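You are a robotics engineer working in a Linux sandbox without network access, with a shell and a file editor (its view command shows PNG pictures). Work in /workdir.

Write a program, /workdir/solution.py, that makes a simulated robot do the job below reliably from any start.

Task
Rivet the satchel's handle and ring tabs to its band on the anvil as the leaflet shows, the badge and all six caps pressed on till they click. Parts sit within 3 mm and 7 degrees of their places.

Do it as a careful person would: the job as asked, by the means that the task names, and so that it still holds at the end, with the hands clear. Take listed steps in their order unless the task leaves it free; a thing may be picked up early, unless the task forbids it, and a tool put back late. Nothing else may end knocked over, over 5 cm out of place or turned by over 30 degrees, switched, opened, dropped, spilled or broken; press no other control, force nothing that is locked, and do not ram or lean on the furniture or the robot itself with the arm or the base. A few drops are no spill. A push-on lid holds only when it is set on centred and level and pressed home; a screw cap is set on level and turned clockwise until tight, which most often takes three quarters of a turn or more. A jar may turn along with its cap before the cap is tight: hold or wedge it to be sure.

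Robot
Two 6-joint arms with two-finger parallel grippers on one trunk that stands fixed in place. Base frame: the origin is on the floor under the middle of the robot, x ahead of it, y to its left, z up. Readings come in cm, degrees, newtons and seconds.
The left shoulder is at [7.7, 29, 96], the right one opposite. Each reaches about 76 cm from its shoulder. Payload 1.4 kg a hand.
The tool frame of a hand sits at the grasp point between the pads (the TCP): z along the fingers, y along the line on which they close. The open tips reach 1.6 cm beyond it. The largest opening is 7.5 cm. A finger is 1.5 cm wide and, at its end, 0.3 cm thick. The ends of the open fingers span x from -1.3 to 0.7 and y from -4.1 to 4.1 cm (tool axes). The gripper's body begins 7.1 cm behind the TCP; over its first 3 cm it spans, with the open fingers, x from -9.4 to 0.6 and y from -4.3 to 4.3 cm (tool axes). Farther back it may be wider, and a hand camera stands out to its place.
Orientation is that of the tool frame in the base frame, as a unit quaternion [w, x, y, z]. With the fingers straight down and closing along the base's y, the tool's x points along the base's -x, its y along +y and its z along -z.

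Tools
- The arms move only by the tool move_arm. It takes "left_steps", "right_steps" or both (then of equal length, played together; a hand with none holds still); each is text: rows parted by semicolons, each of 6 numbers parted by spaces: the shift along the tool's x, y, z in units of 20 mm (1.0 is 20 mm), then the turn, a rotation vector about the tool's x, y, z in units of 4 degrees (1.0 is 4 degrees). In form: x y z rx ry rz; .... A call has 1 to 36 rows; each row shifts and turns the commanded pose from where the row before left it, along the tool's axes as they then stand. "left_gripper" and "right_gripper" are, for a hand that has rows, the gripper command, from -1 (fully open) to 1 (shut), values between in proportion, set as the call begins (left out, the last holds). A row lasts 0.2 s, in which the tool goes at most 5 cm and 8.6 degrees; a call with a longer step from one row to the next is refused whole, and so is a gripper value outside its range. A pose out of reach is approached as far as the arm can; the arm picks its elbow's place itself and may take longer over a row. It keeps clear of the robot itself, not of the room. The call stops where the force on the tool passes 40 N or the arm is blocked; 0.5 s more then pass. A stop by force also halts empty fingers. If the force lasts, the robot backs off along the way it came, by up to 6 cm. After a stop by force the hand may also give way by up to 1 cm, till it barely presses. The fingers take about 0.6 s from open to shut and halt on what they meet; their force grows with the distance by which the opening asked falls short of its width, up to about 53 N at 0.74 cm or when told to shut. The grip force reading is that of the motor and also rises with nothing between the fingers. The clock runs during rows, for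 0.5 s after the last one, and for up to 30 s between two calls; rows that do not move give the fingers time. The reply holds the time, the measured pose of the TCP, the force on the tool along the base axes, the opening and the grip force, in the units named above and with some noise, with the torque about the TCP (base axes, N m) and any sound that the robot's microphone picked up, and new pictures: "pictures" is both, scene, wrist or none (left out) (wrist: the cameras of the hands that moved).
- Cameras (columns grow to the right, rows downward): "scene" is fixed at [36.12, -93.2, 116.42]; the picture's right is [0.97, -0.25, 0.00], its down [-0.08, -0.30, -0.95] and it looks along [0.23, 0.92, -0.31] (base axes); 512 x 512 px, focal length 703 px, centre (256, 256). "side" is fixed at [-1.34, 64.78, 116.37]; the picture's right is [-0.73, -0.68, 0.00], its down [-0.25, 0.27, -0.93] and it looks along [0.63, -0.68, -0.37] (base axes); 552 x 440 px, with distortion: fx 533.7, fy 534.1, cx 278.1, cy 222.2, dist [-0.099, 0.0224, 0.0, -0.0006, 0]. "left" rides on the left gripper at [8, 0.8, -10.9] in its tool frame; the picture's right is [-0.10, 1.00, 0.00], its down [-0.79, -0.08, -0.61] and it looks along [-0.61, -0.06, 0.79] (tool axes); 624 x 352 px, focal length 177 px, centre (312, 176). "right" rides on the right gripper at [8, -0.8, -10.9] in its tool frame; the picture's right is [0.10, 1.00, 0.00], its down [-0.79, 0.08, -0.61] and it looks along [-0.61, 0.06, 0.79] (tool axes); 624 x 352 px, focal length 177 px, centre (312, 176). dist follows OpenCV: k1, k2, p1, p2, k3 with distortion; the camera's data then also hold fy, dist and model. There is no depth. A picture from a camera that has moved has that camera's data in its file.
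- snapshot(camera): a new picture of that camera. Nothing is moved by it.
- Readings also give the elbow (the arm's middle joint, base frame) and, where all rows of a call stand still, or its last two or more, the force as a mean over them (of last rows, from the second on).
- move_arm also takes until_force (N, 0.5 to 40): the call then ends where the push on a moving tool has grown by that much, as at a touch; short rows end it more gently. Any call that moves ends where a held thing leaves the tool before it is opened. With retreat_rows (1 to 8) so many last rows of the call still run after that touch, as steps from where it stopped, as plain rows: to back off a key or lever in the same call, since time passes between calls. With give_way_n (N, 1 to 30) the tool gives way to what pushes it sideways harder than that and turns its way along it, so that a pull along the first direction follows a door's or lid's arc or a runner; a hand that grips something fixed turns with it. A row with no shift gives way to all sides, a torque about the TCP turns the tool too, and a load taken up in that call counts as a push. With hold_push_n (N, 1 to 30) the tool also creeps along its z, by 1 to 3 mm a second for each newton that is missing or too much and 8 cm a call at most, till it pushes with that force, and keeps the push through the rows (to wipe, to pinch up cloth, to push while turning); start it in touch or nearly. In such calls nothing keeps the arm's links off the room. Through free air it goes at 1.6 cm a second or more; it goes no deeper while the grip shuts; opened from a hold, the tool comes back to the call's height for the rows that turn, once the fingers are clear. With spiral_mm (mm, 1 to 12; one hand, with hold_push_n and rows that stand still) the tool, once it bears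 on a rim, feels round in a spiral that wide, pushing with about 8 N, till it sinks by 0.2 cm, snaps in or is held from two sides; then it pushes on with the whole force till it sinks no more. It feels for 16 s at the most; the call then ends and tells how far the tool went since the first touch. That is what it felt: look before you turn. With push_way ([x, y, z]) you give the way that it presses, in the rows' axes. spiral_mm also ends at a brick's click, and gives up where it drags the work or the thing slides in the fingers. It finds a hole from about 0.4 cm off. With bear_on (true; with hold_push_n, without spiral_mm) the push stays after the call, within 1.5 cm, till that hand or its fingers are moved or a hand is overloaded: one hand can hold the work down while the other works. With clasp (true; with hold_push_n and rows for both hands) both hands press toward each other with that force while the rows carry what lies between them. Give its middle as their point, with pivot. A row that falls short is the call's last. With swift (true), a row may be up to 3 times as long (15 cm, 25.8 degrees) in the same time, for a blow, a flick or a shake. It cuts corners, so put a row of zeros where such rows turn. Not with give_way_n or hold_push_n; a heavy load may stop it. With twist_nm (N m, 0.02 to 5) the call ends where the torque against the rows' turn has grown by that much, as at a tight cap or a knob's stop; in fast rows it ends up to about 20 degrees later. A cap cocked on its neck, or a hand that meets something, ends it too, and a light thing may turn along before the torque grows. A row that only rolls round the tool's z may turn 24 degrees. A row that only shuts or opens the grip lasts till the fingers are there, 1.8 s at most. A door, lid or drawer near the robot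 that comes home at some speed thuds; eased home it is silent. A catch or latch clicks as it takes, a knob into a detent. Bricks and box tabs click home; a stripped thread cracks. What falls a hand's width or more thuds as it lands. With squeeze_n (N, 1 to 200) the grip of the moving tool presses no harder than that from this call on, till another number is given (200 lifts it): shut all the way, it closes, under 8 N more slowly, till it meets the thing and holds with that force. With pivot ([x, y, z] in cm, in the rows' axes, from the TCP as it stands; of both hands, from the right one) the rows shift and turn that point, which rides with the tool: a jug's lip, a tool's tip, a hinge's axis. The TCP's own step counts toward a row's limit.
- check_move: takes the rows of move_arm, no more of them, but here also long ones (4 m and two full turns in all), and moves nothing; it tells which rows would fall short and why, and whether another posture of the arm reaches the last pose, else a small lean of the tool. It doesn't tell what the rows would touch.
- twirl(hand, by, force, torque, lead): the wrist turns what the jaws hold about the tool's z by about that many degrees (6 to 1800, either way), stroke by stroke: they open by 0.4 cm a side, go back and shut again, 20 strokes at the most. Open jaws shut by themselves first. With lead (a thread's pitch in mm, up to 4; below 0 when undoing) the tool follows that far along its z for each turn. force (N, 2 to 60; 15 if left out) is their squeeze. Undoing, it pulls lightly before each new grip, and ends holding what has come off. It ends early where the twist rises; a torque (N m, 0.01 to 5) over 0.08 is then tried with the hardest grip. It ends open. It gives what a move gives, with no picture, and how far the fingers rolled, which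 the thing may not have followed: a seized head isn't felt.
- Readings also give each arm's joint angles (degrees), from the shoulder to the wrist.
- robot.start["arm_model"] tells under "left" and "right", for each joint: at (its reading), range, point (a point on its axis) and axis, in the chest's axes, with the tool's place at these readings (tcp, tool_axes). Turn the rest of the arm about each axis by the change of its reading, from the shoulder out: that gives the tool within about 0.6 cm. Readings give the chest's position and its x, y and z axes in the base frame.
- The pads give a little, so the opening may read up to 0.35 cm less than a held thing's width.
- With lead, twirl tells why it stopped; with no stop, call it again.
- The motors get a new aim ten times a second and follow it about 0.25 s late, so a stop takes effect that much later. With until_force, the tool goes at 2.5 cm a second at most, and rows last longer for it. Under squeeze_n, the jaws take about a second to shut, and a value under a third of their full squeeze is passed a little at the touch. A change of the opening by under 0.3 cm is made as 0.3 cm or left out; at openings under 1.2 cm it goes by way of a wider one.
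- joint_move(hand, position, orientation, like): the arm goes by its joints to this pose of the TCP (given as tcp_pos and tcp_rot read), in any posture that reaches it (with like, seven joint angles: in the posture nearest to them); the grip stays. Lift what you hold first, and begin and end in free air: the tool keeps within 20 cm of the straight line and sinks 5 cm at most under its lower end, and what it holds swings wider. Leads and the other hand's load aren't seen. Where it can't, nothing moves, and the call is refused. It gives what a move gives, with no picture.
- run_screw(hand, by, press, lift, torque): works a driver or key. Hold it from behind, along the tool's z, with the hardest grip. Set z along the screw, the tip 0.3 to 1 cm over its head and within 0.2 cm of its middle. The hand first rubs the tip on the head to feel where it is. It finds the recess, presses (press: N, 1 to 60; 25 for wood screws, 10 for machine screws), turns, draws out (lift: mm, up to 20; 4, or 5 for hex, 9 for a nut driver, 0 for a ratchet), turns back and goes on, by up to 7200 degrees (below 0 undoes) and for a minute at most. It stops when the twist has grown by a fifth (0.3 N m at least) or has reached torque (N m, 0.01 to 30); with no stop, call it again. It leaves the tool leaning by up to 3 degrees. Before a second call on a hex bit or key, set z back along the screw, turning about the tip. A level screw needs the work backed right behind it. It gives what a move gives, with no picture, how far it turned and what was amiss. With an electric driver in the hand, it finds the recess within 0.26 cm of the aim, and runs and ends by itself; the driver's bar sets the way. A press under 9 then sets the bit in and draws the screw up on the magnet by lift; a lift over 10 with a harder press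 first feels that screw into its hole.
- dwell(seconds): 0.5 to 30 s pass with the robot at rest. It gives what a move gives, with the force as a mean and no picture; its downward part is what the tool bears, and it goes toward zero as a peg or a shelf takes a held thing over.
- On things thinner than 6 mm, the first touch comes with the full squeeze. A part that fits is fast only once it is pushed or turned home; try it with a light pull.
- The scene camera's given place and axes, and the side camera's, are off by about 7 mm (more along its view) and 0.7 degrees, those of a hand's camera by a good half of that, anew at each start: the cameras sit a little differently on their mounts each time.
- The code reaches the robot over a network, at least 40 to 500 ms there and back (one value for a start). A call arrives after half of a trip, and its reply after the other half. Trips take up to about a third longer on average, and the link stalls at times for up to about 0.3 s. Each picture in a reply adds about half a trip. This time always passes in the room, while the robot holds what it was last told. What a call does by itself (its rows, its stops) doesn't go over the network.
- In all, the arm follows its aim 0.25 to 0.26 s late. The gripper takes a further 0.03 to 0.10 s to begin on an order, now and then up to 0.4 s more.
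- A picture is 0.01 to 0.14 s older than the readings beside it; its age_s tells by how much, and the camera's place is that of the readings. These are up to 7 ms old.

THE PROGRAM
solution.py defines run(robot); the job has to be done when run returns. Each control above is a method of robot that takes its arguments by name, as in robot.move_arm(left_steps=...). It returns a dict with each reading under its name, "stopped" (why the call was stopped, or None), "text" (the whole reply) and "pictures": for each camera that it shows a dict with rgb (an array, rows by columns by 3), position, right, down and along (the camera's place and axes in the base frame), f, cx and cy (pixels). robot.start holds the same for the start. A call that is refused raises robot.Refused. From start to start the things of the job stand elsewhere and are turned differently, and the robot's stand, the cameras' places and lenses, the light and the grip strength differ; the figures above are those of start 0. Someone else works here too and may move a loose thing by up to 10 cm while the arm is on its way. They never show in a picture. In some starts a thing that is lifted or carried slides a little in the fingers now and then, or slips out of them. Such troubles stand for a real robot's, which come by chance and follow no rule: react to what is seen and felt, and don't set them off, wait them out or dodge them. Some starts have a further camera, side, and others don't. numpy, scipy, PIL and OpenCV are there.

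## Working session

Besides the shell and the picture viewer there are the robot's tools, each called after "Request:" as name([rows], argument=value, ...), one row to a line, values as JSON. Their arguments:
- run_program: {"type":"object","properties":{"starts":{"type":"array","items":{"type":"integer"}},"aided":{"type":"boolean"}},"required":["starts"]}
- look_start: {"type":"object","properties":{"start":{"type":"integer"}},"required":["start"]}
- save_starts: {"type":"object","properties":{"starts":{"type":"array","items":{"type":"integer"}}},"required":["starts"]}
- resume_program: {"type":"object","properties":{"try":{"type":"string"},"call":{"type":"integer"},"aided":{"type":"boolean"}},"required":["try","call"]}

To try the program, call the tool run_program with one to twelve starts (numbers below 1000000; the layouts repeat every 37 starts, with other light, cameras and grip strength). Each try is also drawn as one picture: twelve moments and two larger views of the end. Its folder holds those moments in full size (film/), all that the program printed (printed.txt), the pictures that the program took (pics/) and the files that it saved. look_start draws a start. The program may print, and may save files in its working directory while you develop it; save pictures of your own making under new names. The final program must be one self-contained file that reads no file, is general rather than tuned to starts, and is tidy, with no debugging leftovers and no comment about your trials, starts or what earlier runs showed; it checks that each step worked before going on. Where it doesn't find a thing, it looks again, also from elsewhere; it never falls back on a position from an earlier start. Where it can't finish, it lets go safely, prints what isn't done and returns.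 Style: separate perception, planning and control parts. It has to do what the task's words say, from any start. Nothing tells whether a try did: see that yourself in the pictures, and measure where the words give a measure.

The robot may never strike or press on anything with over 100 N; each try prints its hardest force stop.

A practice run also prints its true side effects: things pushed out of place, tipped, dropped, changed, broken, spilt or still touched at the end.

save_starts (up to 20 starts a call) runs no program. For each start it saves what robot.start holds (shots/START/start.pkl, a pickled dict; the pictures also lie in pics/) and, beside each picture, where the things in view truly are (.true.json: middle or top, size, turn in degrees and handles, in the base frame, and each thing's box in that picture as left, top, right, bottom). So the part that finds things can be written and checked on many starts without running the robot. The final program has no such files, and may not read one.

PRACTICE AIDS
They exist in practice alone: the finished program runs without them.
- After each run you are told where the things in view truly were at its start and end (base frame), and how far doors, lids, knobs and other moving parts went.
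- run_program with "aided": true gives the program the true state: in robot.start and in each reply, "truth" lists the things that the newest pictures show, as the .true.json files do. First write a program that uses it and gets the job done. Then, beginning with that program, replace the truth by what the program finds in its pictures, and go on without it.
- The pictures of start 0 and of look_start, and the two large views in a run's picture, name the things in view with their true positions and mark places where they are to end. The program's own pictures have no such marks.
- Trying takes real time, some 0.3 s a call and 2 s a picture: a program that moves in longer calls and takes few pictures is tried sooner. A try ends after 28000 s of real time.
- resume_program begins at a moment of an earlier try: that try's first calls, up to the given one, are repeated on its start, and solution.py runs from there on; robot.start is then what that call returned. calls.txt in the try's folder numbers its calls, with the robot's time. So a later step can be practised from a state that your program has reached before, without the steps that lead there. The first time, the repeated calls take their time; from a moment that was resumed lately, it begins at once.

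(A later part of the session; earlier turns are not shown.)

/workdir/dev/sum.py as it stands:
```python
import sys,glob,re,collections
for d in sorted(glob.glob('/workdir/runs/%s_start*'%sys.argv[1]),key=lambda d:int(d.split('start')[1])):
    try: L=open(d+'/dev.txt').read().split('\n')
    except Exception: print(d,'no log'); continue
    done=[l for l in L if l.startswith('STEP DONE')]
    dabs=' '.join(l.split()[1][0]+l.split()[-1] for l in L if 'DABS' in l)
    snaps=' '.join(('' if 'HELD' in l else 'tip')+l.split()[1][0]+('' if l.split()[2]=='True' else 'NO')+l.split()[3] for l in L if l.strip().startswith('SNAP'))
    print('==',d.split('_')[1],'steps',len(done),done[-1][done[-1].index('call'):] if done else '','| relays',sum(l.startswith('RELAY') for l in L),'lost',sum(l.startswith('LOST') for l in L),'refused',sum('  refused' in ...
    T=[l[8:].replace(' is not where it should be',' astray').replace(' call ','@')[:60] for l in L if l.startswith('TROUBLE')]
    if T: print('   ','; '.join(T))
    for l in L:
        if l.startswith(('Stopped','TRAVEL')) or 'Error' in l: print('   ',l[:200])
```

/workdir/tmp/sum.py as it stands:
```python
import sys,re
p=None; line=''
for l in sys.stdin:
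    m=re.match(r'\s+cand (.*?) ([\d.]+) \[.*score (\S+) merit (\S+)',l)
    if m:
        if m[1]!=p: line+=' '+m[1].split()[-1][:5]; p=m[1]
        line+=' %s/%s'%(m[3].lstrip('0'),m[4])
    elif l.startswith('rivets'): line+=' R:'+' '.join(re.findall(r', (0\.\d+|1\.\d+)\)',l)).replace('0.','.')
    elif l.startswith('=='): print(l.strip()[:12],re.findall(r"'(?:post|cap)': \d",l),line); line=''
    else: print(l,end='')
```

Request:
run_program(starts=[236,244,223,228,232,238,227,222,224,250,254,230])

```text
start 236: the program ran to its end; ended at 1823 s after 646 calls; force stops 0; side effects: none; picture: runs/062_start236/film.png
truly, at the start (base frame, cm): stiffening strip middle [50.4, 38.4, 76.1], turned -14.0 degrees; leather band middle [48.7, 31.9, 76.2], turned -14.0 degrees; rivet post middle [36.5, 14.9, 74.8], turned 69.0 degrees; rivet post middle [47.5, -2.7, 74.8], turned 107.0 degrees; rivet post middle [36.1, -13.7, 74.8], turned 177.0 degrees; rivet post middle [34.7, -6.5, 74.8], turned -138.0 degrees; rivet post middle [37.7, -8.7, 74.8], turned 9.0 degrees; rivet post middle [48.5, 4.5, 74.8], turned 120.0 degrees; leather handle middle [59.4, 8.9, 76.7], turned -83.0 degrees; ring tab middle [38.3, -1.9, 75.5], turned 132.0 degrees; ring tab middle [42.6, 5.8, 75.5], turned -120.0 degrees; rivet cap middle [67.0, -16.8, 74.5], turned -40.0 degrees; rivet cap middle [59.3, -12.4, 74.5], turned -99.0 degrees; rivet cap middle [50.1, 11.6, 75.3], turned 173.0 degrees; rivet cap middle [65.8, 9.5, 74.5], turned -81.0 degrees; rivet cap middle [42.4, -13.3, 75.7], turned 35.0 degrees
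truly, at the end (base frame, cm): stiffening strip middle [52.4, 8.9, 76.7], turned -90.0 degrees; leather band middle [52.4, 8.9, 76.9], turned -90.0 degrees; rivet post middle [52.5, 21.1, 77.2], turned -101.0 degrees; rivet post middle [52.4, -3.2, 77.2], turned 49.0 degrees; rivet post middle [52.4, 1.4, 77.2], turned 167.0 degrees; rivet post middle [52.5, 18.5, 77.2], turned 104.0 degrees; rivet post middle [52.4, -0.7, 77.2], turned 78.0 degrees; rivet post middle [52.4, 16.4, 77.2], turned 127.0 degrees; leather handle middle [52.4, 8.9, 79.7], turned -90.0 degrees; ring tab middle [52.5, 21.5, 78.6], turned 90.0 degrees; ring tab middle [52.4, -3.8, 78.6], turned -86.0 degrees; rivet cap middle [52.4, -0.7, 78.0], turned 7.0 degrees; rivet cap middle [52.4, -3.2, 78.0], turned -81.0 degrees; rivet cap middle [52.5, 21.1, 78.0], turned -173.0 degrees; rivet cap middle [52.4, 16.4, 78.0], turned -95.0 degrees; rivet cap middle [52.4, 1.4, 78.0], turned 19.0 degrees

start 244: the program ran to its end; ended at 2018 s after 707 calls; force stops 0; side effects: none; picture: runs/062_start244/film.png
truly, at the start (base frame, cm): stiffening strip middle [46.0, 31.9, 76.1], turned 6.0 degrees; leather band middle [46.7, 25.2, 76.2], turned 6.0 degrees; rivet post middle [39.7, -13.9, 74.8], turned -135.0 degrees; rivet post middle [26.9, -22.7, 74.8], turned 138.0 degrees; rivet post middle [30.3, -1.7, 74.8], turned 26.0 degrees; rivet post middle [31.1, -6.8, 74.8], turned -151.0 degrees; rivet post middle [43.2, -28.4, 76.0], turned -4.0 degrees; rivet post middle [41.2, -4.0, 74.8], turned -114.0 degrees; leather handle middle [56.9, -13.0, 76.7], turned 65.0 degrees; ring tab middle [57.8, 2.2, 75.5], turned 135.0 degrees; ring tab middle [57.8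, 9.6, 75.5], turned -151.0 degrees; rivet cap middle [38.3, -10.3, 74.5], turned 161.0 degrees; rivet cap middle [36.4, 7.6, 74.5], turned -66.0 degrees; rivet cap middle [30.3, -17.0, 74.5], turned 65.0 degrees; rivet cap middle [51.4, -28.5, 74.5], turned 74.0 degrees; rivet cap middle [31.2, -23.2, 74.5], turned 45.0 degrees
truly, at the end (base frame, cm): stiffening strip middle [47.5, -0.9, 76.7], turned -90.0 degrees; leather band middle [47.5, -0.9, 76.9], turned -90.0 degrees; rivet post middle [47.6, -10.6, 77.2], turned -45.0 degrees; rivet post middle [47.6, -8.5, 77.2], turned -127.0 degrees; rivet post middle [47.6, 11.2, 77.2], turned 124.0 degrees; rivet post middle [47.5, 8.7, 77.2], turned -51.0 degrees; rivet post middle [47.5, -13.1, 77.2], turned 76.0 degrees; rivet post middle [47.6, 6.5, 77.2], turned -166.0 degrees; leather handle middle [47.5, -0.9, 79.7], turned 90.0 degrees; ring tab middle [47.5, 11.7, 78.6], turned 90.0 degrees; ring tab middle [47.6, -13.6, 78.6], turned -89.0 degrees; rivet cap middle [47.5, -13.1, 78.0], turned 177.0 degrees; rivet cap middle [47.6, 11.2, 78.0], turned -35.0 degrees; rivet cap middle [47.6, 6.5, 78.0], turned 96.0 degrees; rivet cap middle [47.6, -10.6, 78.0], turned -164.0 degrees; rivet cap middle [47.5, 8.7, 78.0], turned 105.0 degrees

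start 223: the program ran to its end; ended at 3178 s after 1082 calls; force stops 0; side effects: none; picture: runs/062_start223/film.png
truly, at the start (base frame, cm): stiffening strip middle [39.6, 39.3, 76.1], turned -16.0 degrees; leather band middle [37.7, 32.9, 76.2], turned -16.0 degrees; rivet post middle [28.6, -3.8, 74.8], turned -11.0 degrees; rivet post middle [57.0, -7.9, 74.8], turned -157.0 degrees; rivet post middle [30.0, -8.4, 74.8], turned 174.0 degrees; rivet post middle [42.1, -17.5, 76.0], turned -40.0 degrees; rivet post middle [33.2, -22.5, 74.8], turned 103.0 degrees; leather handle middle [53.7, 6.5, 76.7], turned -79.0 degrees; ring tab middle [28.2, 14.6, 75.5], turned 175.0 degrees; ring tab middle [36.6, 18.2, 75.5], turned -143.0 degrees; rivet cap middle [55.5, -13.6, 74.5], turned -126.0 degrees; rivet cap middle [25.2, 1.6, 74.5], turned -20.0 degrees; rivet cap middle [25.8, -19.1, 74.5], turned 176.0 degrees; rivet cap middle [36.2, -3.9, 74.6], turned -112.0 degrees; rivet cap middle [50.3, -13.1, 74.5], turned 94.0 degrees; rivet cap middle [29.0, 1.7, 74.5], turned -140.0 degrees
truly, at the end (base frame, cm): stiffening strip middle [42.4, 9.0, 76.7], turned -90.0 degrees; leather band middle [42.4, 9.0, 76.9], turned -90.0 degrees; rivet post middle [42.5, 21.1, 77.2], turned 78.0 degrees; leather handle middle [42.4, 9.0, 79.7], turned -90.0 degrees; ring tab middle [42.4, -3.7, 78.6], turned -91.0 degrees; ring tab middle [42.6, 21.7, 78.6], turned 88.0 degrees; rivet cap middle [42.4, -0.7, 78.0], turned -96.0 degrees; rivet cap middle [42.5, 1.5, 78.0], turned -135.0 degrees; rivet cap middle [42.4, 16.5, 78.0], turned -154.0 degrees; rivet cap middle [42.5, 21.1, 78.0], turned 90.0 degrees; rivet cap middle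 [42.4, -3.2, 78.0], turned 80.0 degrees; rivet cap middle [42.5, 18.6, 78.0], turned -37.0 degrees; oval badge middle [42.4, 9.0, 77.2], turned -90.0 degrees; thumb nut middle [33.5, 51.0, 75.1], turned -90.0 degrees; strap rest middle [38.6, 36.0, 75.0], turned -106.0 degrees; thumb nut middle [33.5, 57.0, 75.1], turned -90.0 degrees

start 228: the program ran to its end; ended at 2079 s after 756 calls; force stops 0; side effects: none; picture: runs/062_start228/film.png
truly, at the start (base frame, cm): stiffening strip middle [41.1, 44.5, 76.1], turned -11.0 degrees; leather band middle [39.7, 38.0, 76.2], turned -11.0 degrees; rivet post middle [28.0, -13.1, 74.8], turned 103.0 degrees; rivet post middle [46.2, -9.4, 74.8], turned -104.0 degrees; rivet post middle [29.0, 6.4, 74.8], turned 82.0 degrees; rivet post middle [47.4, 18.5, 74.8], turned 155.0 degrees; rivet post middle [40.8, 22.5, 75.6], turned 112.0 degrees; rivet post middle [26.0, -17.7, 74.8], turned -17.0 degrees; leather handle middle [57.2, 12.6, 76.7], turned 58.0 degrees; ring tab middle [34.6, 24.1, 75.5], turned -113.0 degrees; ring tab middle [36.3, 7.0, 75.5], turned -45.0 degrees; rivet cap middle [57.6, -9.3, 74.5], turned -159.0 degrees; rivet cap middle [52.6, -6.9, 74.5], turned 83.0 degrees; rivet cap middle [57.3, -13.3, 74.5], turned 72.0 degrees; rivet cap middle [26.8, -0.5, 74.5], turned -142.0 degrees; rivet cap middle [24.0, -5.5, 74.5], turned -55.0 degrees
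truly, at the end (base frame, cm): stiffening strip middle [42.4, 13.9, 76.7], turned -90.0 degrees; leather band middle [42.5, 13.9, 76.9], turned -90.0 degrees; rivet post middle [42.5, 26.0, 77.2], turned 168.0 degrees; rivet post middle [42.5, 23.6, 77.2], turned -106.0 degrees; rivet post middle [42.5, 21.4, 77.2], turned 102.0 degrees; leather handle middle [42.5, 13.9, 79.7], turned -90.0 degrees; ring tab middle [42.5, 1.3, 78.6], turned -90.0 degrees; ring tab middle [42.4, 26.5, 78.6], turned 90.0 degrees; rivet cap middle [42.5, 4.3, 78.0], turned 99.0 degrees; rivet cap middle [42.4, 6.4, 78.0], turned 147.0 degrees; rivet cap middle [42.5, 1.8, 78.0], turned -80.0 degrees; rivet cap middle [42.5, 26.0, 78.0], turned -151.0 degrees; rivet cap middle [42.5, 21.4, 78.0], turned 64.0 degrees; oval badge middle [42.5, 13.9, 77.2], turned -90.0 degrees; thumb nut middle [33.5, 56.0, 75.1], turned -90.0 degrees; strap rest middle [40.4, 41.1, 75.0], turned -101.0 degrees

start 232: the program ran to its end; ended at 2405 s after 779 calls; force stops 0; side effects: none; picture: runs/062_start232/film.png
truly, at the start (base frame, cm): stiffening strip middle [40.6, 22.9, 76.1], turned -3.0 degrees; leather band middle [40.2, 16.3, 76.2], turned -3.0 degrees; rivet post middle [40.5, -2.8, 75.6], turned 70.0 degrees; rivet post middle [57.0, -15.0, 74.8], turned -167.0 degrees; rivet post middle [24.8, -27.9, 74.8], turned 135.0 degrees; rivet post middle [49.0, -5.2, 74.8], turned 176.0 degrees; rivet post middle [55.6, -24.0, 74.8], turned 57.0 degrees; rivet post middle [26.6, -35.4, 74.8], turned 146.0 degrees; leather handle middle [57.0, -2.0, 76.7], turned 110.0 degrees; ring tab middle [33.3, -6.6, 75.5], turned -130.0 degrees; ring tab middle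 [34.0, 1.2, 75.5], turned 100.0 degrees; rivet cap middle [50.6, -22.0, 74.5], turned 145.0 degrees; rivet cap middle [26.7, -30.9, 74.5], turned 170.0 degrees; rivet cap middle [48.5, -15.1, 74.5], turned -99.0 degrees; rivet cap middle [36.3, -30.1, 75.7], turned 61.0 degrees; rivet cap middle [52.2, -18.3, 74.5], turned -156.0 degrees
truly, at the end (base frame, cm): stiffening strip middle [42.4, -5.9, 76.7], turned -90.0 degrees; leather band middle [42.4, -6.0, 76.9], turned -90.0 degrees; rivet post middle [42.4, 6.1, 77.2], turned 59.0 degrees; rivet post middle [42.4, -15.6, 77.2], turned -78.0 degrees; rivet post middle [42.4, -13.5, 77.2], turned -124.0 degrees; rivet post middle [42.4, 3.6, 77.2], turned 126.0 degrees; rivet post middle [42.4, 1.5, 77.2], turned 145.0 degrees; rivet post middle [42.4, -18.1, 77.2], turned -128.0 degrees; leather handle middle [42.4, -6.0, 79.7], turned 90.0 degrees; ring tab middle [42.4, -18.6, 78.6], turned -90.0 degrees; ring tab middle [42.5, 6.5, 78.6], turned 89.0 degrees; rivet cap middle [42.4, 6.1, 78.0], turned -155.0 degrees; rivet cap middle [42.4, -13.5, 78.0], turned 79.0 degrees; rivet cap middle [42.4, -18.1, 78.0], turned 52.0 degrees; rivet cap middle [42.4, 1.5, 78.0], turned 19.0 degrees; rivet cap middle [42.4, -15.6, 78.0], turned -111.0 degrees

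start 238: the program ran to its end; ended at 2333 s after 722 calls; force stops 0; side effects: none; picture: runs/062_start238/film.png
truly, at the start (base frame, cm): stiffening strip middle [31.2, 35.9, 76.1], turned -10.0 degrees; leather band middle [30.0, 29.3, 76.2], turned -10.0 degrees; rivet post middle [43.4, -17.6, 74.8], turned 81.0 degrees; rivet post middle [28.4, 13.6, 74.8], turned 158.0 degrees; rivet post middle [35.5, -4.7, 75.6], turned -19.0 degrees; rivet post middle [23.0, 0.8, 74.8], turned 46.0 degrees; rivet post middle [42.8, 8.6, 74.8], turned -170.0 degrees; rivet post middle [21.4, -9.8, 74.8], turned -69.0 degrees; leather handle middle [49.4, 5.5, 76.7], turned 101.0 degrees; ring tab middle [30.7, 9.1, 75.5], turned -30.0 degrees; ring tab middle [21.1, 13.5, 75.5], turned 29.0 degrees; rivet cap middle [40.0, 9.8, 75.3], turned 88.0 degrees; rivet cap middle [49.8, -22.7, 74.5], turned 70.0 degrees; rivet cap middle [19.2, -5.4, 74.5], turned 165.0 degrees; rivet cap middle [55.6, 9.9, 74.5], turned 23.0 degrees; rivet cap middle [35.7, 1.3, 75.3], turned 90.0 degrees
truly, at the end (base frame, cm): stiffening strip middle [37.5, 4.0, 76.7], turned -90.0 degrees; leather band middle [37.5, 4.0, 76.9], turned -90.0 degrees; rivet post middle [37.5, -8.2, 77.2], turned 167.0 degrees; rivet post middle [37.6, 13.5, 77.2], turned -103.0 degrees; rivet post middle [37.4, 11.4, 77.2], turned -76.0 degrees; rivet post middle [37.6, -5.6, 77.2], turned 134.0 degrees; rivet post middle [37.6, 16.0, 77.2], turned -76.0 degrees; rivet post middle [37.6, -3.5, 77.2], turned 14.0 degrees; leather handle middle [37.6, 3.9, 79.7], turned 90.0 degrees; ring tab middle [37.5, 16.5, 78.6], turned 90.0 degrees; ring tab middle [37.6, -8.7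, 78.6], turned -90.0 degrees; rivet cap middle [37.6, 16.0, 78.0], turned 117.0 degrees; rivet cap middle [37.6, -5.6, 78.0], turned 97.0 degrees; rivet cap middle [37.6, 13.5, 78.0], turned -30.0 degrees; rivet cap middle [37.4, 11.4, 78.0], turned -7.0 degrees; rivet cap middle [37.5, -8.2, 78.0], turned -121.0 degrees

start 227: the program ran to its end; ended at 3904 s after 980 calls; force stops 0; side effects: sh ring0 on the floor; picture: runs/062_start227/film.png
truly, at the start (base frame, cm): stiffening strip middle [59.6, 30.1, 76.1], turned -20.0 degrees; leather band middle [57.4, 23.8, 76.2], turned -20.0 degrees; rivet post middle [45.5, -27.7, 74.8], turned 73.0 degrees; rivet post middle [47.8, -9.4, 74.8], turned -14.0 degrees; rivet post middle [56.7, -28.1, 74.8], turned 173.0 degrees; rivet post middle [37.7, 8.2, 74.8], turned -122.0 degrees; rivet post middle [39.7, -21.3, 74.8], turned -47.0 degrees; rivet post middle [47.6, 5.7, 74.8], turned 75.0 degrees; leather handle middle [71.3, 4.9, 76.7], turned 102.0 degrees; ring tab middle [43.1, 7.3, 75.5], turned 167.0 degrees; ring tab middle [63.1, 0.4, 75.5], turned 175.0 degrees; rivet cap middle [40.7, -2.9, 74.5], turned -161.0 degrees; rivet cap middle [41.2, -9.6, 74.5], turned -24.0 degrees; rivet cap middle [65.2, -5.9, 74.5], turned -150.0 degrees; rivet cap middle [67.7, -19.9, 74.5], turned -91.0 degrees; rivet cap middle [50.5, -6.4, 74.5], turned 154.0 degrees
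truly, at the end (base frame, cm): stiffening strip middle [57.6, 4.1, 76.7], turned -90.0 degrees; leather band middle [57.5, 4.0, 76.9], turned -90.0 degrees; rivet post middle [57.4, -5.6, 77.2], turned 12.0 degrees; rivet post middle [57.5, 11.5, 77.2], turned 45.0 degrees; rivet post middle [57.5, -3.5, 77.2], turned -103.0 degrees; rivet post middle [57.6, 13.6, 77.2], turned -34.0 degrees; rivet post middle [57.5, -8.1, 77.2], turned 57.0 degrees; rivet post middle [57.6, 16.1, 77.2], turned 14.0 degrees; leather handle middle [71.3, 4.9, 76.7], turned 102.0 degrees; ring tab middle [21.1, -3.7, 4.9], turned 156.0 degrees; ring tab middle [57.1, -15.5, 74.8], turned 95.0 degrees; rivet cap middle [40.7, -2.9, 74.5], turned -161.0 degrees; rivet cap middle [41.2, -9.6, 74.5], turned -24.0 degrees; rivet cap middle [65.2, -5.9, 74.5], turned -150.0 degrees; rivet cap middle [67.7, -19.9, 74.5], turned -91.0 degrees; rivet cap middle [50.5, -6.4, 74.5], turned 154.0 degrees

start 222: the program ran to its end; ended at 2289 s after 813 calls; force stops 0; side effects: none; picture: runs/062_start222/film.png
truly, at the start (base frame, cm): stiffening strip middle [53.3, 29.8, 76.1], turned 10.0 degrees; leather band middle [54.5, 23.2, 76.2], turned 10.0 degrees; rivet post middle [62.4, -20.1, 74.8], turned 134.0 degrees; rivet post middle [44.4, -18.9, 74.8], turned -88.0 degrees; rivet post middle [56.7, -24.3, 74.4], turned -106.0 degrees; rivet post middle [60.8, -13.7, 74.8], turned -179.0 degrees; rivet post middle [34.7, -8.2, 74.8], turned 99.0 degrees; rivet post middle [66.5, -17.4, 74.8], turned -147.0 degrees; leather handle middle [69.7, 3.1, 76.7], turned 72.0 degrees; ring tab middle [39.9, 12.7, 75.5], turned -160.0 degrees; ring tab middle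 [57.7, 5.5, 75.5], turned 96.0 degrees; rivet cap middle [69.0, -24.1, 74.5], turned -178.0 degrees; rivet cap middle [48.4, 8.0, 74.6], turned -87.0 degrees; rivet cap middle [33.7, -24.8, 74.5], turned -141.0 degrees; rivet cap middle [47.6, 2.9, 74.5], turned 72.0 degrees; rivet cap middle [61.2, -6.9, 74.5], turned -24.0 degrees
truly, at the end (base frame, cm): stiffening strip middle [52.5, -1.0, 76.7], turned -90.0 degrees; leather band middle [52.4, -1.0, 76.9], turned -90.0 degrees; rivet post middle [52.5, -8.6, 77.2], turned -13.0 degrees; rivet post middle [52.5, 8.6, 77.2], turned -78.0 degrees; rivet post middle [52.4, 6.5, 77.2], turned -168.0 degrees; rivet post middle [52.5, 11.1, 77.2], turned -169.0 degrees; rivet post middle [52.5, -10.6, 77.2], turned 145.0 degrees; leather handle middle [52.5, -1.0, 79.7], turned 90.0 degrees; ring tab middle [52.5, -13.7, 78.6], turned -89.0 degrees; ring tab middle [52.6, 11.7, 78.6], turned 90.0 degrees; rivet cap middle [52.5, 8.6, 78.0], turned 2.0 degrees; rivet cap middle [52.5, 11.1, 78.0], turned 24.0 degrees; rivet cap middle [52.5, -8.6, 78.0], turned -173.0 degrees; rivet cap middle [52.5, -10.6, 78.0], turned 133.0 degrees; rivet cap middle [52.4, 6.5, 78.0], turned 21.0 degrees; rivet cap middle [52.5, -13.2, 78.0], turned -71.0 degrees

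start 224: the program ran to its end; ended at 2014 s after 687 calls; force stops 0; side effects: none; picture: runs/062_start224/film.png
truly, at the start (base frame, cm): stiffening strip middle [52.0, 33.8, 76.1], turned -11.0 degrees; leather band middle [50.8, 27.2, 76.2], turned -11.0 degrees; rivet post middle [28.2, -23.4, 74.8], turned 49.0 degrees; rivet post middle [39.4, 8.6, 74.8], turned 150.0 degrees; rivet post middle [57.7, -5.7, 74.8], turned -100.0 degrees; rivet post middle [36.3, -7.2, 74.4], turned -166.0 degrees; rivet post middle [37.1, 11.9, 74.8], turned 11.0 degrees; rivet post middle [56.4, -12.5, 74.8], turned -6.0 degrees; leather handle middle [59.9, 9.1, 76.7], turned 99.0 degrees; ring tab middle [44.4, 45.1, 75.5], turned 173.0 degrees; ring tab middle [30.3, 1.9, 75.5], turned -156.0 degrees; rivet cap middle [63.5, -15.2, 74.5], turned 33.0 degrees; rivet cap middle [39.4, 15.5, 74.5], turned 86.0 degrees; rivet cap middle [39.4, -3.7, 74.5], turned -141.0 degrees; rivet cap middle [29.1, -18.8, 74.5], turned -139.0 degrees; rivet cap middle [53.2, 15.8, 74.5], turned 25.0 degrees
truly, at the end (base frame, cm): stiffening strip middle [47.5, 9.0, 76.7], turned -90.0 degrees; leather band middle [47.5, 9.0, 76.9], turned -90.0 degrees; rivet post middle [47.4, -3.2, 77.2], turned -44.0 degrees; rivet post middle [47.5, 21.1, 77.2], turned -125.0 degrees; rivet post middle [47.5, 1.5, 77.2], turned -133.0 degrees; rivet post middle [47.5, 16.5, 77.2], turned 76.0 degrees; rivet post middle [47.4, 18.6, 77.2], turned 105.0 degrees; leather handle middle [47.5, 9.0, 79.7], turned 90.0 degrees; ring tab middle [47.5, 21.7, 78.6], turned 89.0 degrees; ring tab middle [47.4, -3.6, 78.6], turned -89.0 degrees; rivet cap middle [47.4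, 18.6, 78.0], turned -177.0 degrees; rivet cap middle [47.5, 21.1, 78.0], turned 145.0 degrees; rivet cap middle [47.4, -3.2, 78.0], turned -145.0 degrees; rivet cap middle [47.5, 1.5, 78.0], turned -140.0 degrees; rivet cap middle [47.4, -0.6, 78.0], turned 9.0 degrees; rivet cap middle [47.5, 16.5, 78.0], turned 75.0 degrees

start 250: the program ran to its end; ended at 2342 s after 647 calls; force stops 0; side effects: none; picture: runs/062_start250/film.png
truly, at the start (base frame, cm): stiffening strip middle [52.5, 27.4, 76.1], turned -18.0 degrees; leather band middle [50.4, 21.0, 76.2], turned -18.0 degrees; rivet post middle [64.1, -16.1, 74.8], turned -119.0 degrees; rivet post middle [46.3, -4.2, 74.8], turned -172.0 degrees; rivet post middle [60.7, -31.7, 74.8], turned 122.0 degrees; rivet post middle [53.0, -18.0, 74.8], turned 154.0 degrees; rivet post middle [37.4, -27.1, 74.4], turned -124.0 degrees; rivet post middle [61.5, -22.1, 74.8], turned 54.0 degrees; leather handle middle [66.8, -1.8, 76.7], turned 84.0 degrees; ring tab middle [60.0, 6.5, 75.5], turned -109.0 degrees; ring tab middle [44.9, 5.0, 75.5], turned -79.0 degrees; rivet cap middle [60.1, -6.1, 74.5], turned 23.0 degrees; rivet cap middle [46.9, -17.1, 74.5], turned 157.0 degrees; rivet cap middle [59.7, -14.9, 74.5], turned 176.0 degrees; rivet cap middle [34.9, -17.0, 74.5], turned 176.0 degrees; rivet cap middle [33.6, -8.3, 74.5], turned -92.0 degrees
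truly, at the end (base frame, cm): stiffening strip middle [66.0, 5.6, 75.7], turned -45.0 degrees; leather band middle [60.0, -0.7, 76.1], turned -66.0 degrees; rivet post middle [52.2, 7.5, 77.4], turned -167.0 degrees; rivet post middle [52.1, -11.2, 76.9], turned 151.0 degrees; rivet post middle [52.3, 9.8, 76.9], turned -21.0 degrees; rivet post middle [53.7, -10.4, 76.8], turned -108.0 degrees; leather handle middle [66.8, -1.8, 76.7], turned 84.0 degrees; ring tab middle [60.0, 6.4, 75.5], turned -110.0 degrees; ring tab middle [52.2, 15.4, 75.4], turned -85.0 degrees; rivet cap middle [60.1, -6.1, 74.5], turned 23.0 degrees; rivet cap middle [46.9, -17.1, 74.5], turned 157.0 degrees; rivet cap middle [42.7, -1.0, 74.5], turned 177.0 degrees; rivet cap middle [34.9, -17.0, 74.5], turned 176.0 degrees; rivet cap middle [33.6, -8.3, 74.5], turned -92.0 degrees; rivet cap middle [36.9, -10.0, 74.5], turned 89.0 degrees; oval badge middle [56.8, 17.8, 75.0], turned -99.0 degrees

start 254: the program ran to its end; ended at 2292 s after 775 calls; force stops 0; side effects: none; picture: runs/062_start254/film.png
truly, at the start (base frame, cm): stiffening strip middle [43.2, 38.7, 76.1], turned 0.0 degrees; leather band middle [43.2, 32.0, 76.2], turned 0.0 degrees; rivet post middle [50.1, -21.5, 76.0], turned -89.0 degrees; leather handle middle [59.4, 9.5, 76.7], turned -89.0 degrees; ring tab middle [34.8, 21.1, 75.5], turned -86.0 degrees; ring tab middle [67.7, 8.6, 75.5], turned -149.0 degrees; rivet cap middle [56.9, -20.7, 75.7], turned -35.0 degrees; rivet cap middle [40.0, -3.6, 74.5], turned 28.0 degrees; rivet cap middle [54.8, -2.9, 75.3], turned 175.0 degrees; rivet cap middle [36.2, 4.2, 74.5], turned -167.0 degrees; rivet cap middle [40.2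, 8.8, 74.5], turned 12.0 degrees; oval badge middle [46.2, 6.9, 75.6], turned -55.0 degrees; strap rest middle [43.2, 35.2, 75.0], turned -90.0 degrees; badge rest middle [46.2, 6.9, 74.7], turned -55.0 degrees; thumb nut middle [43.5, 51.0, 75.1], turned -90.0 degrees; thumb nut middle [43.5, 57.0, 75.1], turned -90.0 degrees
truly, at the end (base frame, cm): stiffening strip middle [52.4, 8.9, 76.7], turned 90.0 degrees; leather band middle [52.4, 8.9, 76.9], turned 90.0 degrees; leather handle middle [52.4, 8.8, 79.7], turned -90.0 degrees; ring tab middle [52.5, 21.5, 78.6], turned 90.0 degrees; ring tab middle [52.4, -3.7, 78.6], turned -86.0 degrees; rivet cap middle [52.5, 18.5, 78.0], turned -170.0 degrees; rivet cap middle [52.4, -3.2, 78.0], turned 10.0 degrees; rivet cap middle [52.4, 16.4, 78.0], turned -126.0 degrees; rivet cap middle [52.5, 1.4, 78.0], turned -172.0 degrees; rivet cap middle [52.4, -0.7, 78.0], turned 29.0 degrees; oval badge middle [52.4, 8.9, 77.2], turned -90.0 degrees; strap rest middle [43.2, 35.2, 75.0], turned -90.0 degrees; thumb nut middle [43.5, 51.0, 75.1], turned -90.0 degrees; thumb nut middle [43.5, 57.0, 75.1], turned -90.0 degrees; bearing cover middle [43.5, 66.2, 74.7], turned -94.0 degrees; well lid middle [56.5, 54.0, 74.8], turned -94.0 degrees

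start 230: the program ran to its end; ended at 3029 s after 1013 calls; force stops 0; side effects: none; picture: runs/062_start230/film.png
truly, at the start (base frame, cm): stiffening strip middle [41.2, 42.5, 76.1], turned 18.0 degrees; leather band middle [43.2, 36.2, 76.2], turned 18.0 degrees; rivet post middle [25.9, 22.7, 74.8], turned -76.0 degrees; rivet post middle [25.0, 18.3, 74.8], turned 177.0 degrees; rivet post middle [40.4, 3.0, 75.6], turned 4.0 degrees; rivet post middle [29.0, 2.8, 74.8], turned 132.0 degrees; rivet post middle [32.8, -17.8, 74.8], turned 112.0 degrees; rivet post middle [41.0, -1.5, 74.8], turned -51.0 degrees; leather handle middle [53.3, -1.9, 76.7], turned -74.0 degrees; ring tab middle [31.8, 18.2, 75.5], turned -43.0 degrees; ring tab middle [31.7, 26.0, 75.5], turned 101.0 degrees; rivet cap middle [53.5, -15.4, 74.5], turned -5.0 degrees; rivet cap middle [45.3, 20.4, 75.3], turned -103.0 degrees; rivet cap middle [47.2, 5.7, 74.5], turned 103.0 degrees; rivet cap middle [54.4, 13.3, 74.5], turned 153.0 degrees; rivet cap middle [26.1, 9.0, 74.5], turned -162.0 degrees
truly, at the end (base frame, cm): stiffening strip middle [42.4, 14.0, 76.7], turned -90.0 degrees; leather band middle [42.4, 14.0, 76.9], turned -90.0 degrees; rivet post middle [42.4, 6.5, 77.2], turned 12.0 degrees; rivet post middle [42.4, 4.3, 77.2], turned 105.0 degrees; rivet post middle [42.4, 21.5, 77.2], turned -101.0 degrees; rivet post middle [42.5, 26.1, 77.2], turned -137.0 degrees; rivet post middle [42.5, 1.8, 77.2], turned 45.0 degrees; rivet post middle [42.5, 23.6, 77.2], turned 79.0 degrees; leather handle middle [42.4, 14.0, 79.7], turned -90.0 degrees; ring tab middle [42.4, 1.4, 78.6], turned -89.0 degrees; ring tab middle [42.4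, 26.6, 78.6], turned 90.0 degrees; rivet cap middle [42.5, 23.6, 78.0], turned 86.0 degrees; rivet cap middle [42.5, 26.1, 78.0], turned -104.0 degrees; rivet cap middle [42.5, 1.8, 78.0], turned -30.0 degrees; rivet cap middle [42.4, 4.3, 78.0], turned 93.0 degrees; rivet cap middle [42.4, 6.5, 78.0], turned 152.0 degrees
```

```bash
cd /workdir && python3 dev/sum.py 062 2>&1 | head -150; ls runs | tail -30
```

```text
== start222 steps 13 call 774 real 2927 | relays 4 lost 0 refused 0 | dabs p2 p1 p2 p3 p8 p4 s8 b1 b4 r1 r1 h1 c1 c1 c1 c1 c5 c1 | snaps tipb25 c34 c20 c25 c32 c25 c33
== start223 steps 13 call 1065 real 3595 | relays 6 lost 0 refused 0 | dabs p1 p2 p1 p2 p4 p3 s6 b2 b1 r1 r1 h1 c1 c1 c1 c2 c1 c8 | snaps tipb20 c20 c25 c20 c29 c25 c20
    the cap does not go into its place@882
== start224 steps 13 call 669 real 2700 | relays 2 lost 0 refused 0 | dabs p1 p5 p2 p5 p13 p5 s7 b1 b3 r1 r1 h1 c1 c4 c1 c1 c1 c2 | snaps tipb25 c20 c29 c20 c20 c29 c20
== start227 steps 5 call 408 real 1629 | relays 1 lost 0 refused 0 | dabs p2 p2 p2 p9 p2 p2 s7 b4 b3 r1 r30 | snaps tipb28
    a post astray@104; a ring tab astray@478; a ring tab astray@586; a ring tab astray@603; a ring tab astray@613; a ring tab astray@727; a ring tab astray@752; a ring tab astray@858
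    Stopped: a ring tab is not where it should be.
== start228 steps 13 call 738 real 2630 | relays 2 lost 2 refused 0 | dabs p1 p2 p1 p3 p2 p10 s3 b2 b1 r1 r1 h2 c1 c1 c2 c4 c1 c1 | snaps tipb25 c25 c25 c29 c20 c20 c20
    a handle astray@505; the left arm was stopped on its way@557; a cap astray@558
    TRAVEL ['stopped in row 6 (left hand): the held thing left the tool; the commanded pose is now the measured one']
== start230 steps 14 call 996 real 3561 | relays 12 lost 2 refused 0 | dabs p3 p2 p1 p3 p4 p1 s1 b2 b1 r1 r1 h4 c1 c1 c1 c2 c1 c1 | snaps tipb20 c33 c29 c20 c25 c20 c33
    a post astray@173; the left arm was stopped on its way@287; a cap astray@288; the left arm was stopped on its way@434; a post astray@435; a post astray@491; the handle has turned between the fingers@814
    TRAVEL ['stopped in row 36 (left hand): the held thing left the tool; the commanded pose is now the measured one']
    TRAVEL ['stopped in row 6 (left hand): the held thing left the tool; the commanded pose is now the measured one']
== start232 steps 13 call 742 real 3164 | relays 1 lost 0 refused 0 | dabs p1 p1 p1 p2 p1 p3 s10 b5 b1 r1 r1 h6 c5 c1 c1 c2 c1 c1 | snaps tipb29 c25 c33 c33 c20 c25 c29
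== start236 steps 13 call 629 real 2293 | relays 2 lost 0 refused 0 | dabs p1 p2 p3 p2 p2 p2 s14 b1 b2 r1 r1 h3 c1 c1 c2 c1 c1 c1 | snaps tipb29 c20 c20 c32 c20 c20 c33
== start238 steps 13 call 704 real 2973 | relays 5 lost 0 refused 0 | dabs p2 p1 p1 p2 p2 p1 s2 b1 b1 r1 r1 h1 c7 c2 c2 c6 c3 c1 | snaps tipb25 c20 c20 c29 c29 c25 c20
    a post astray@109
== start244 steps 13 call 689 real 2709 | relays 3 lost 0 refused 0 | dabs p1 p2 p1 p3 p2 p2 s8 b1 b2 r1 r2 h1 c1 c1 c1 c1 c1 c2 | snaps tipb20 c25 c25 c20 c20 c33 c20
== start250 steps 4 call 416 real 1607 | relays 5 lost 0 refused 0 | dabs p7 p2 p4 p1 p2 p3 s3 b1 b3 r1 | snaps tipb20
    a post astray@161; a ring tab astray@448; a ring tab astray@486; a ring tab astray@512; a ring tab astray@530; no hand gets at a ring tab@642; no hand gets at a ring tab@643; no hand gets at a ring tab@644
    Stopped: no hand gets at a ring tab.
== start254 steps 13 call 758 real 2897 | relays 5 lost 0 refused 0 | dabs p1 p1 p1 p2 p2 p3 s3 b1 b3 r1 r1 h1 c1 c1 c1 c1 c3 c1 | snaps tipb20 c20 c20 c20 c20 c33 c20
    a post astray@173
058_start1
059_start145
060_start159
060_start162
060_start169
060_start182
061_start188
061_start196
061_start199
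061_start200
061_start206
061_start207
061_start208
061_start210
061_start213
061_start214
061_start215
061_start216
062_start222
062_start223
062_start224
062_start227
062_start228
062_start230
062_start232
062_start236
062_start238
062_start244
062_start250
062_start254
```

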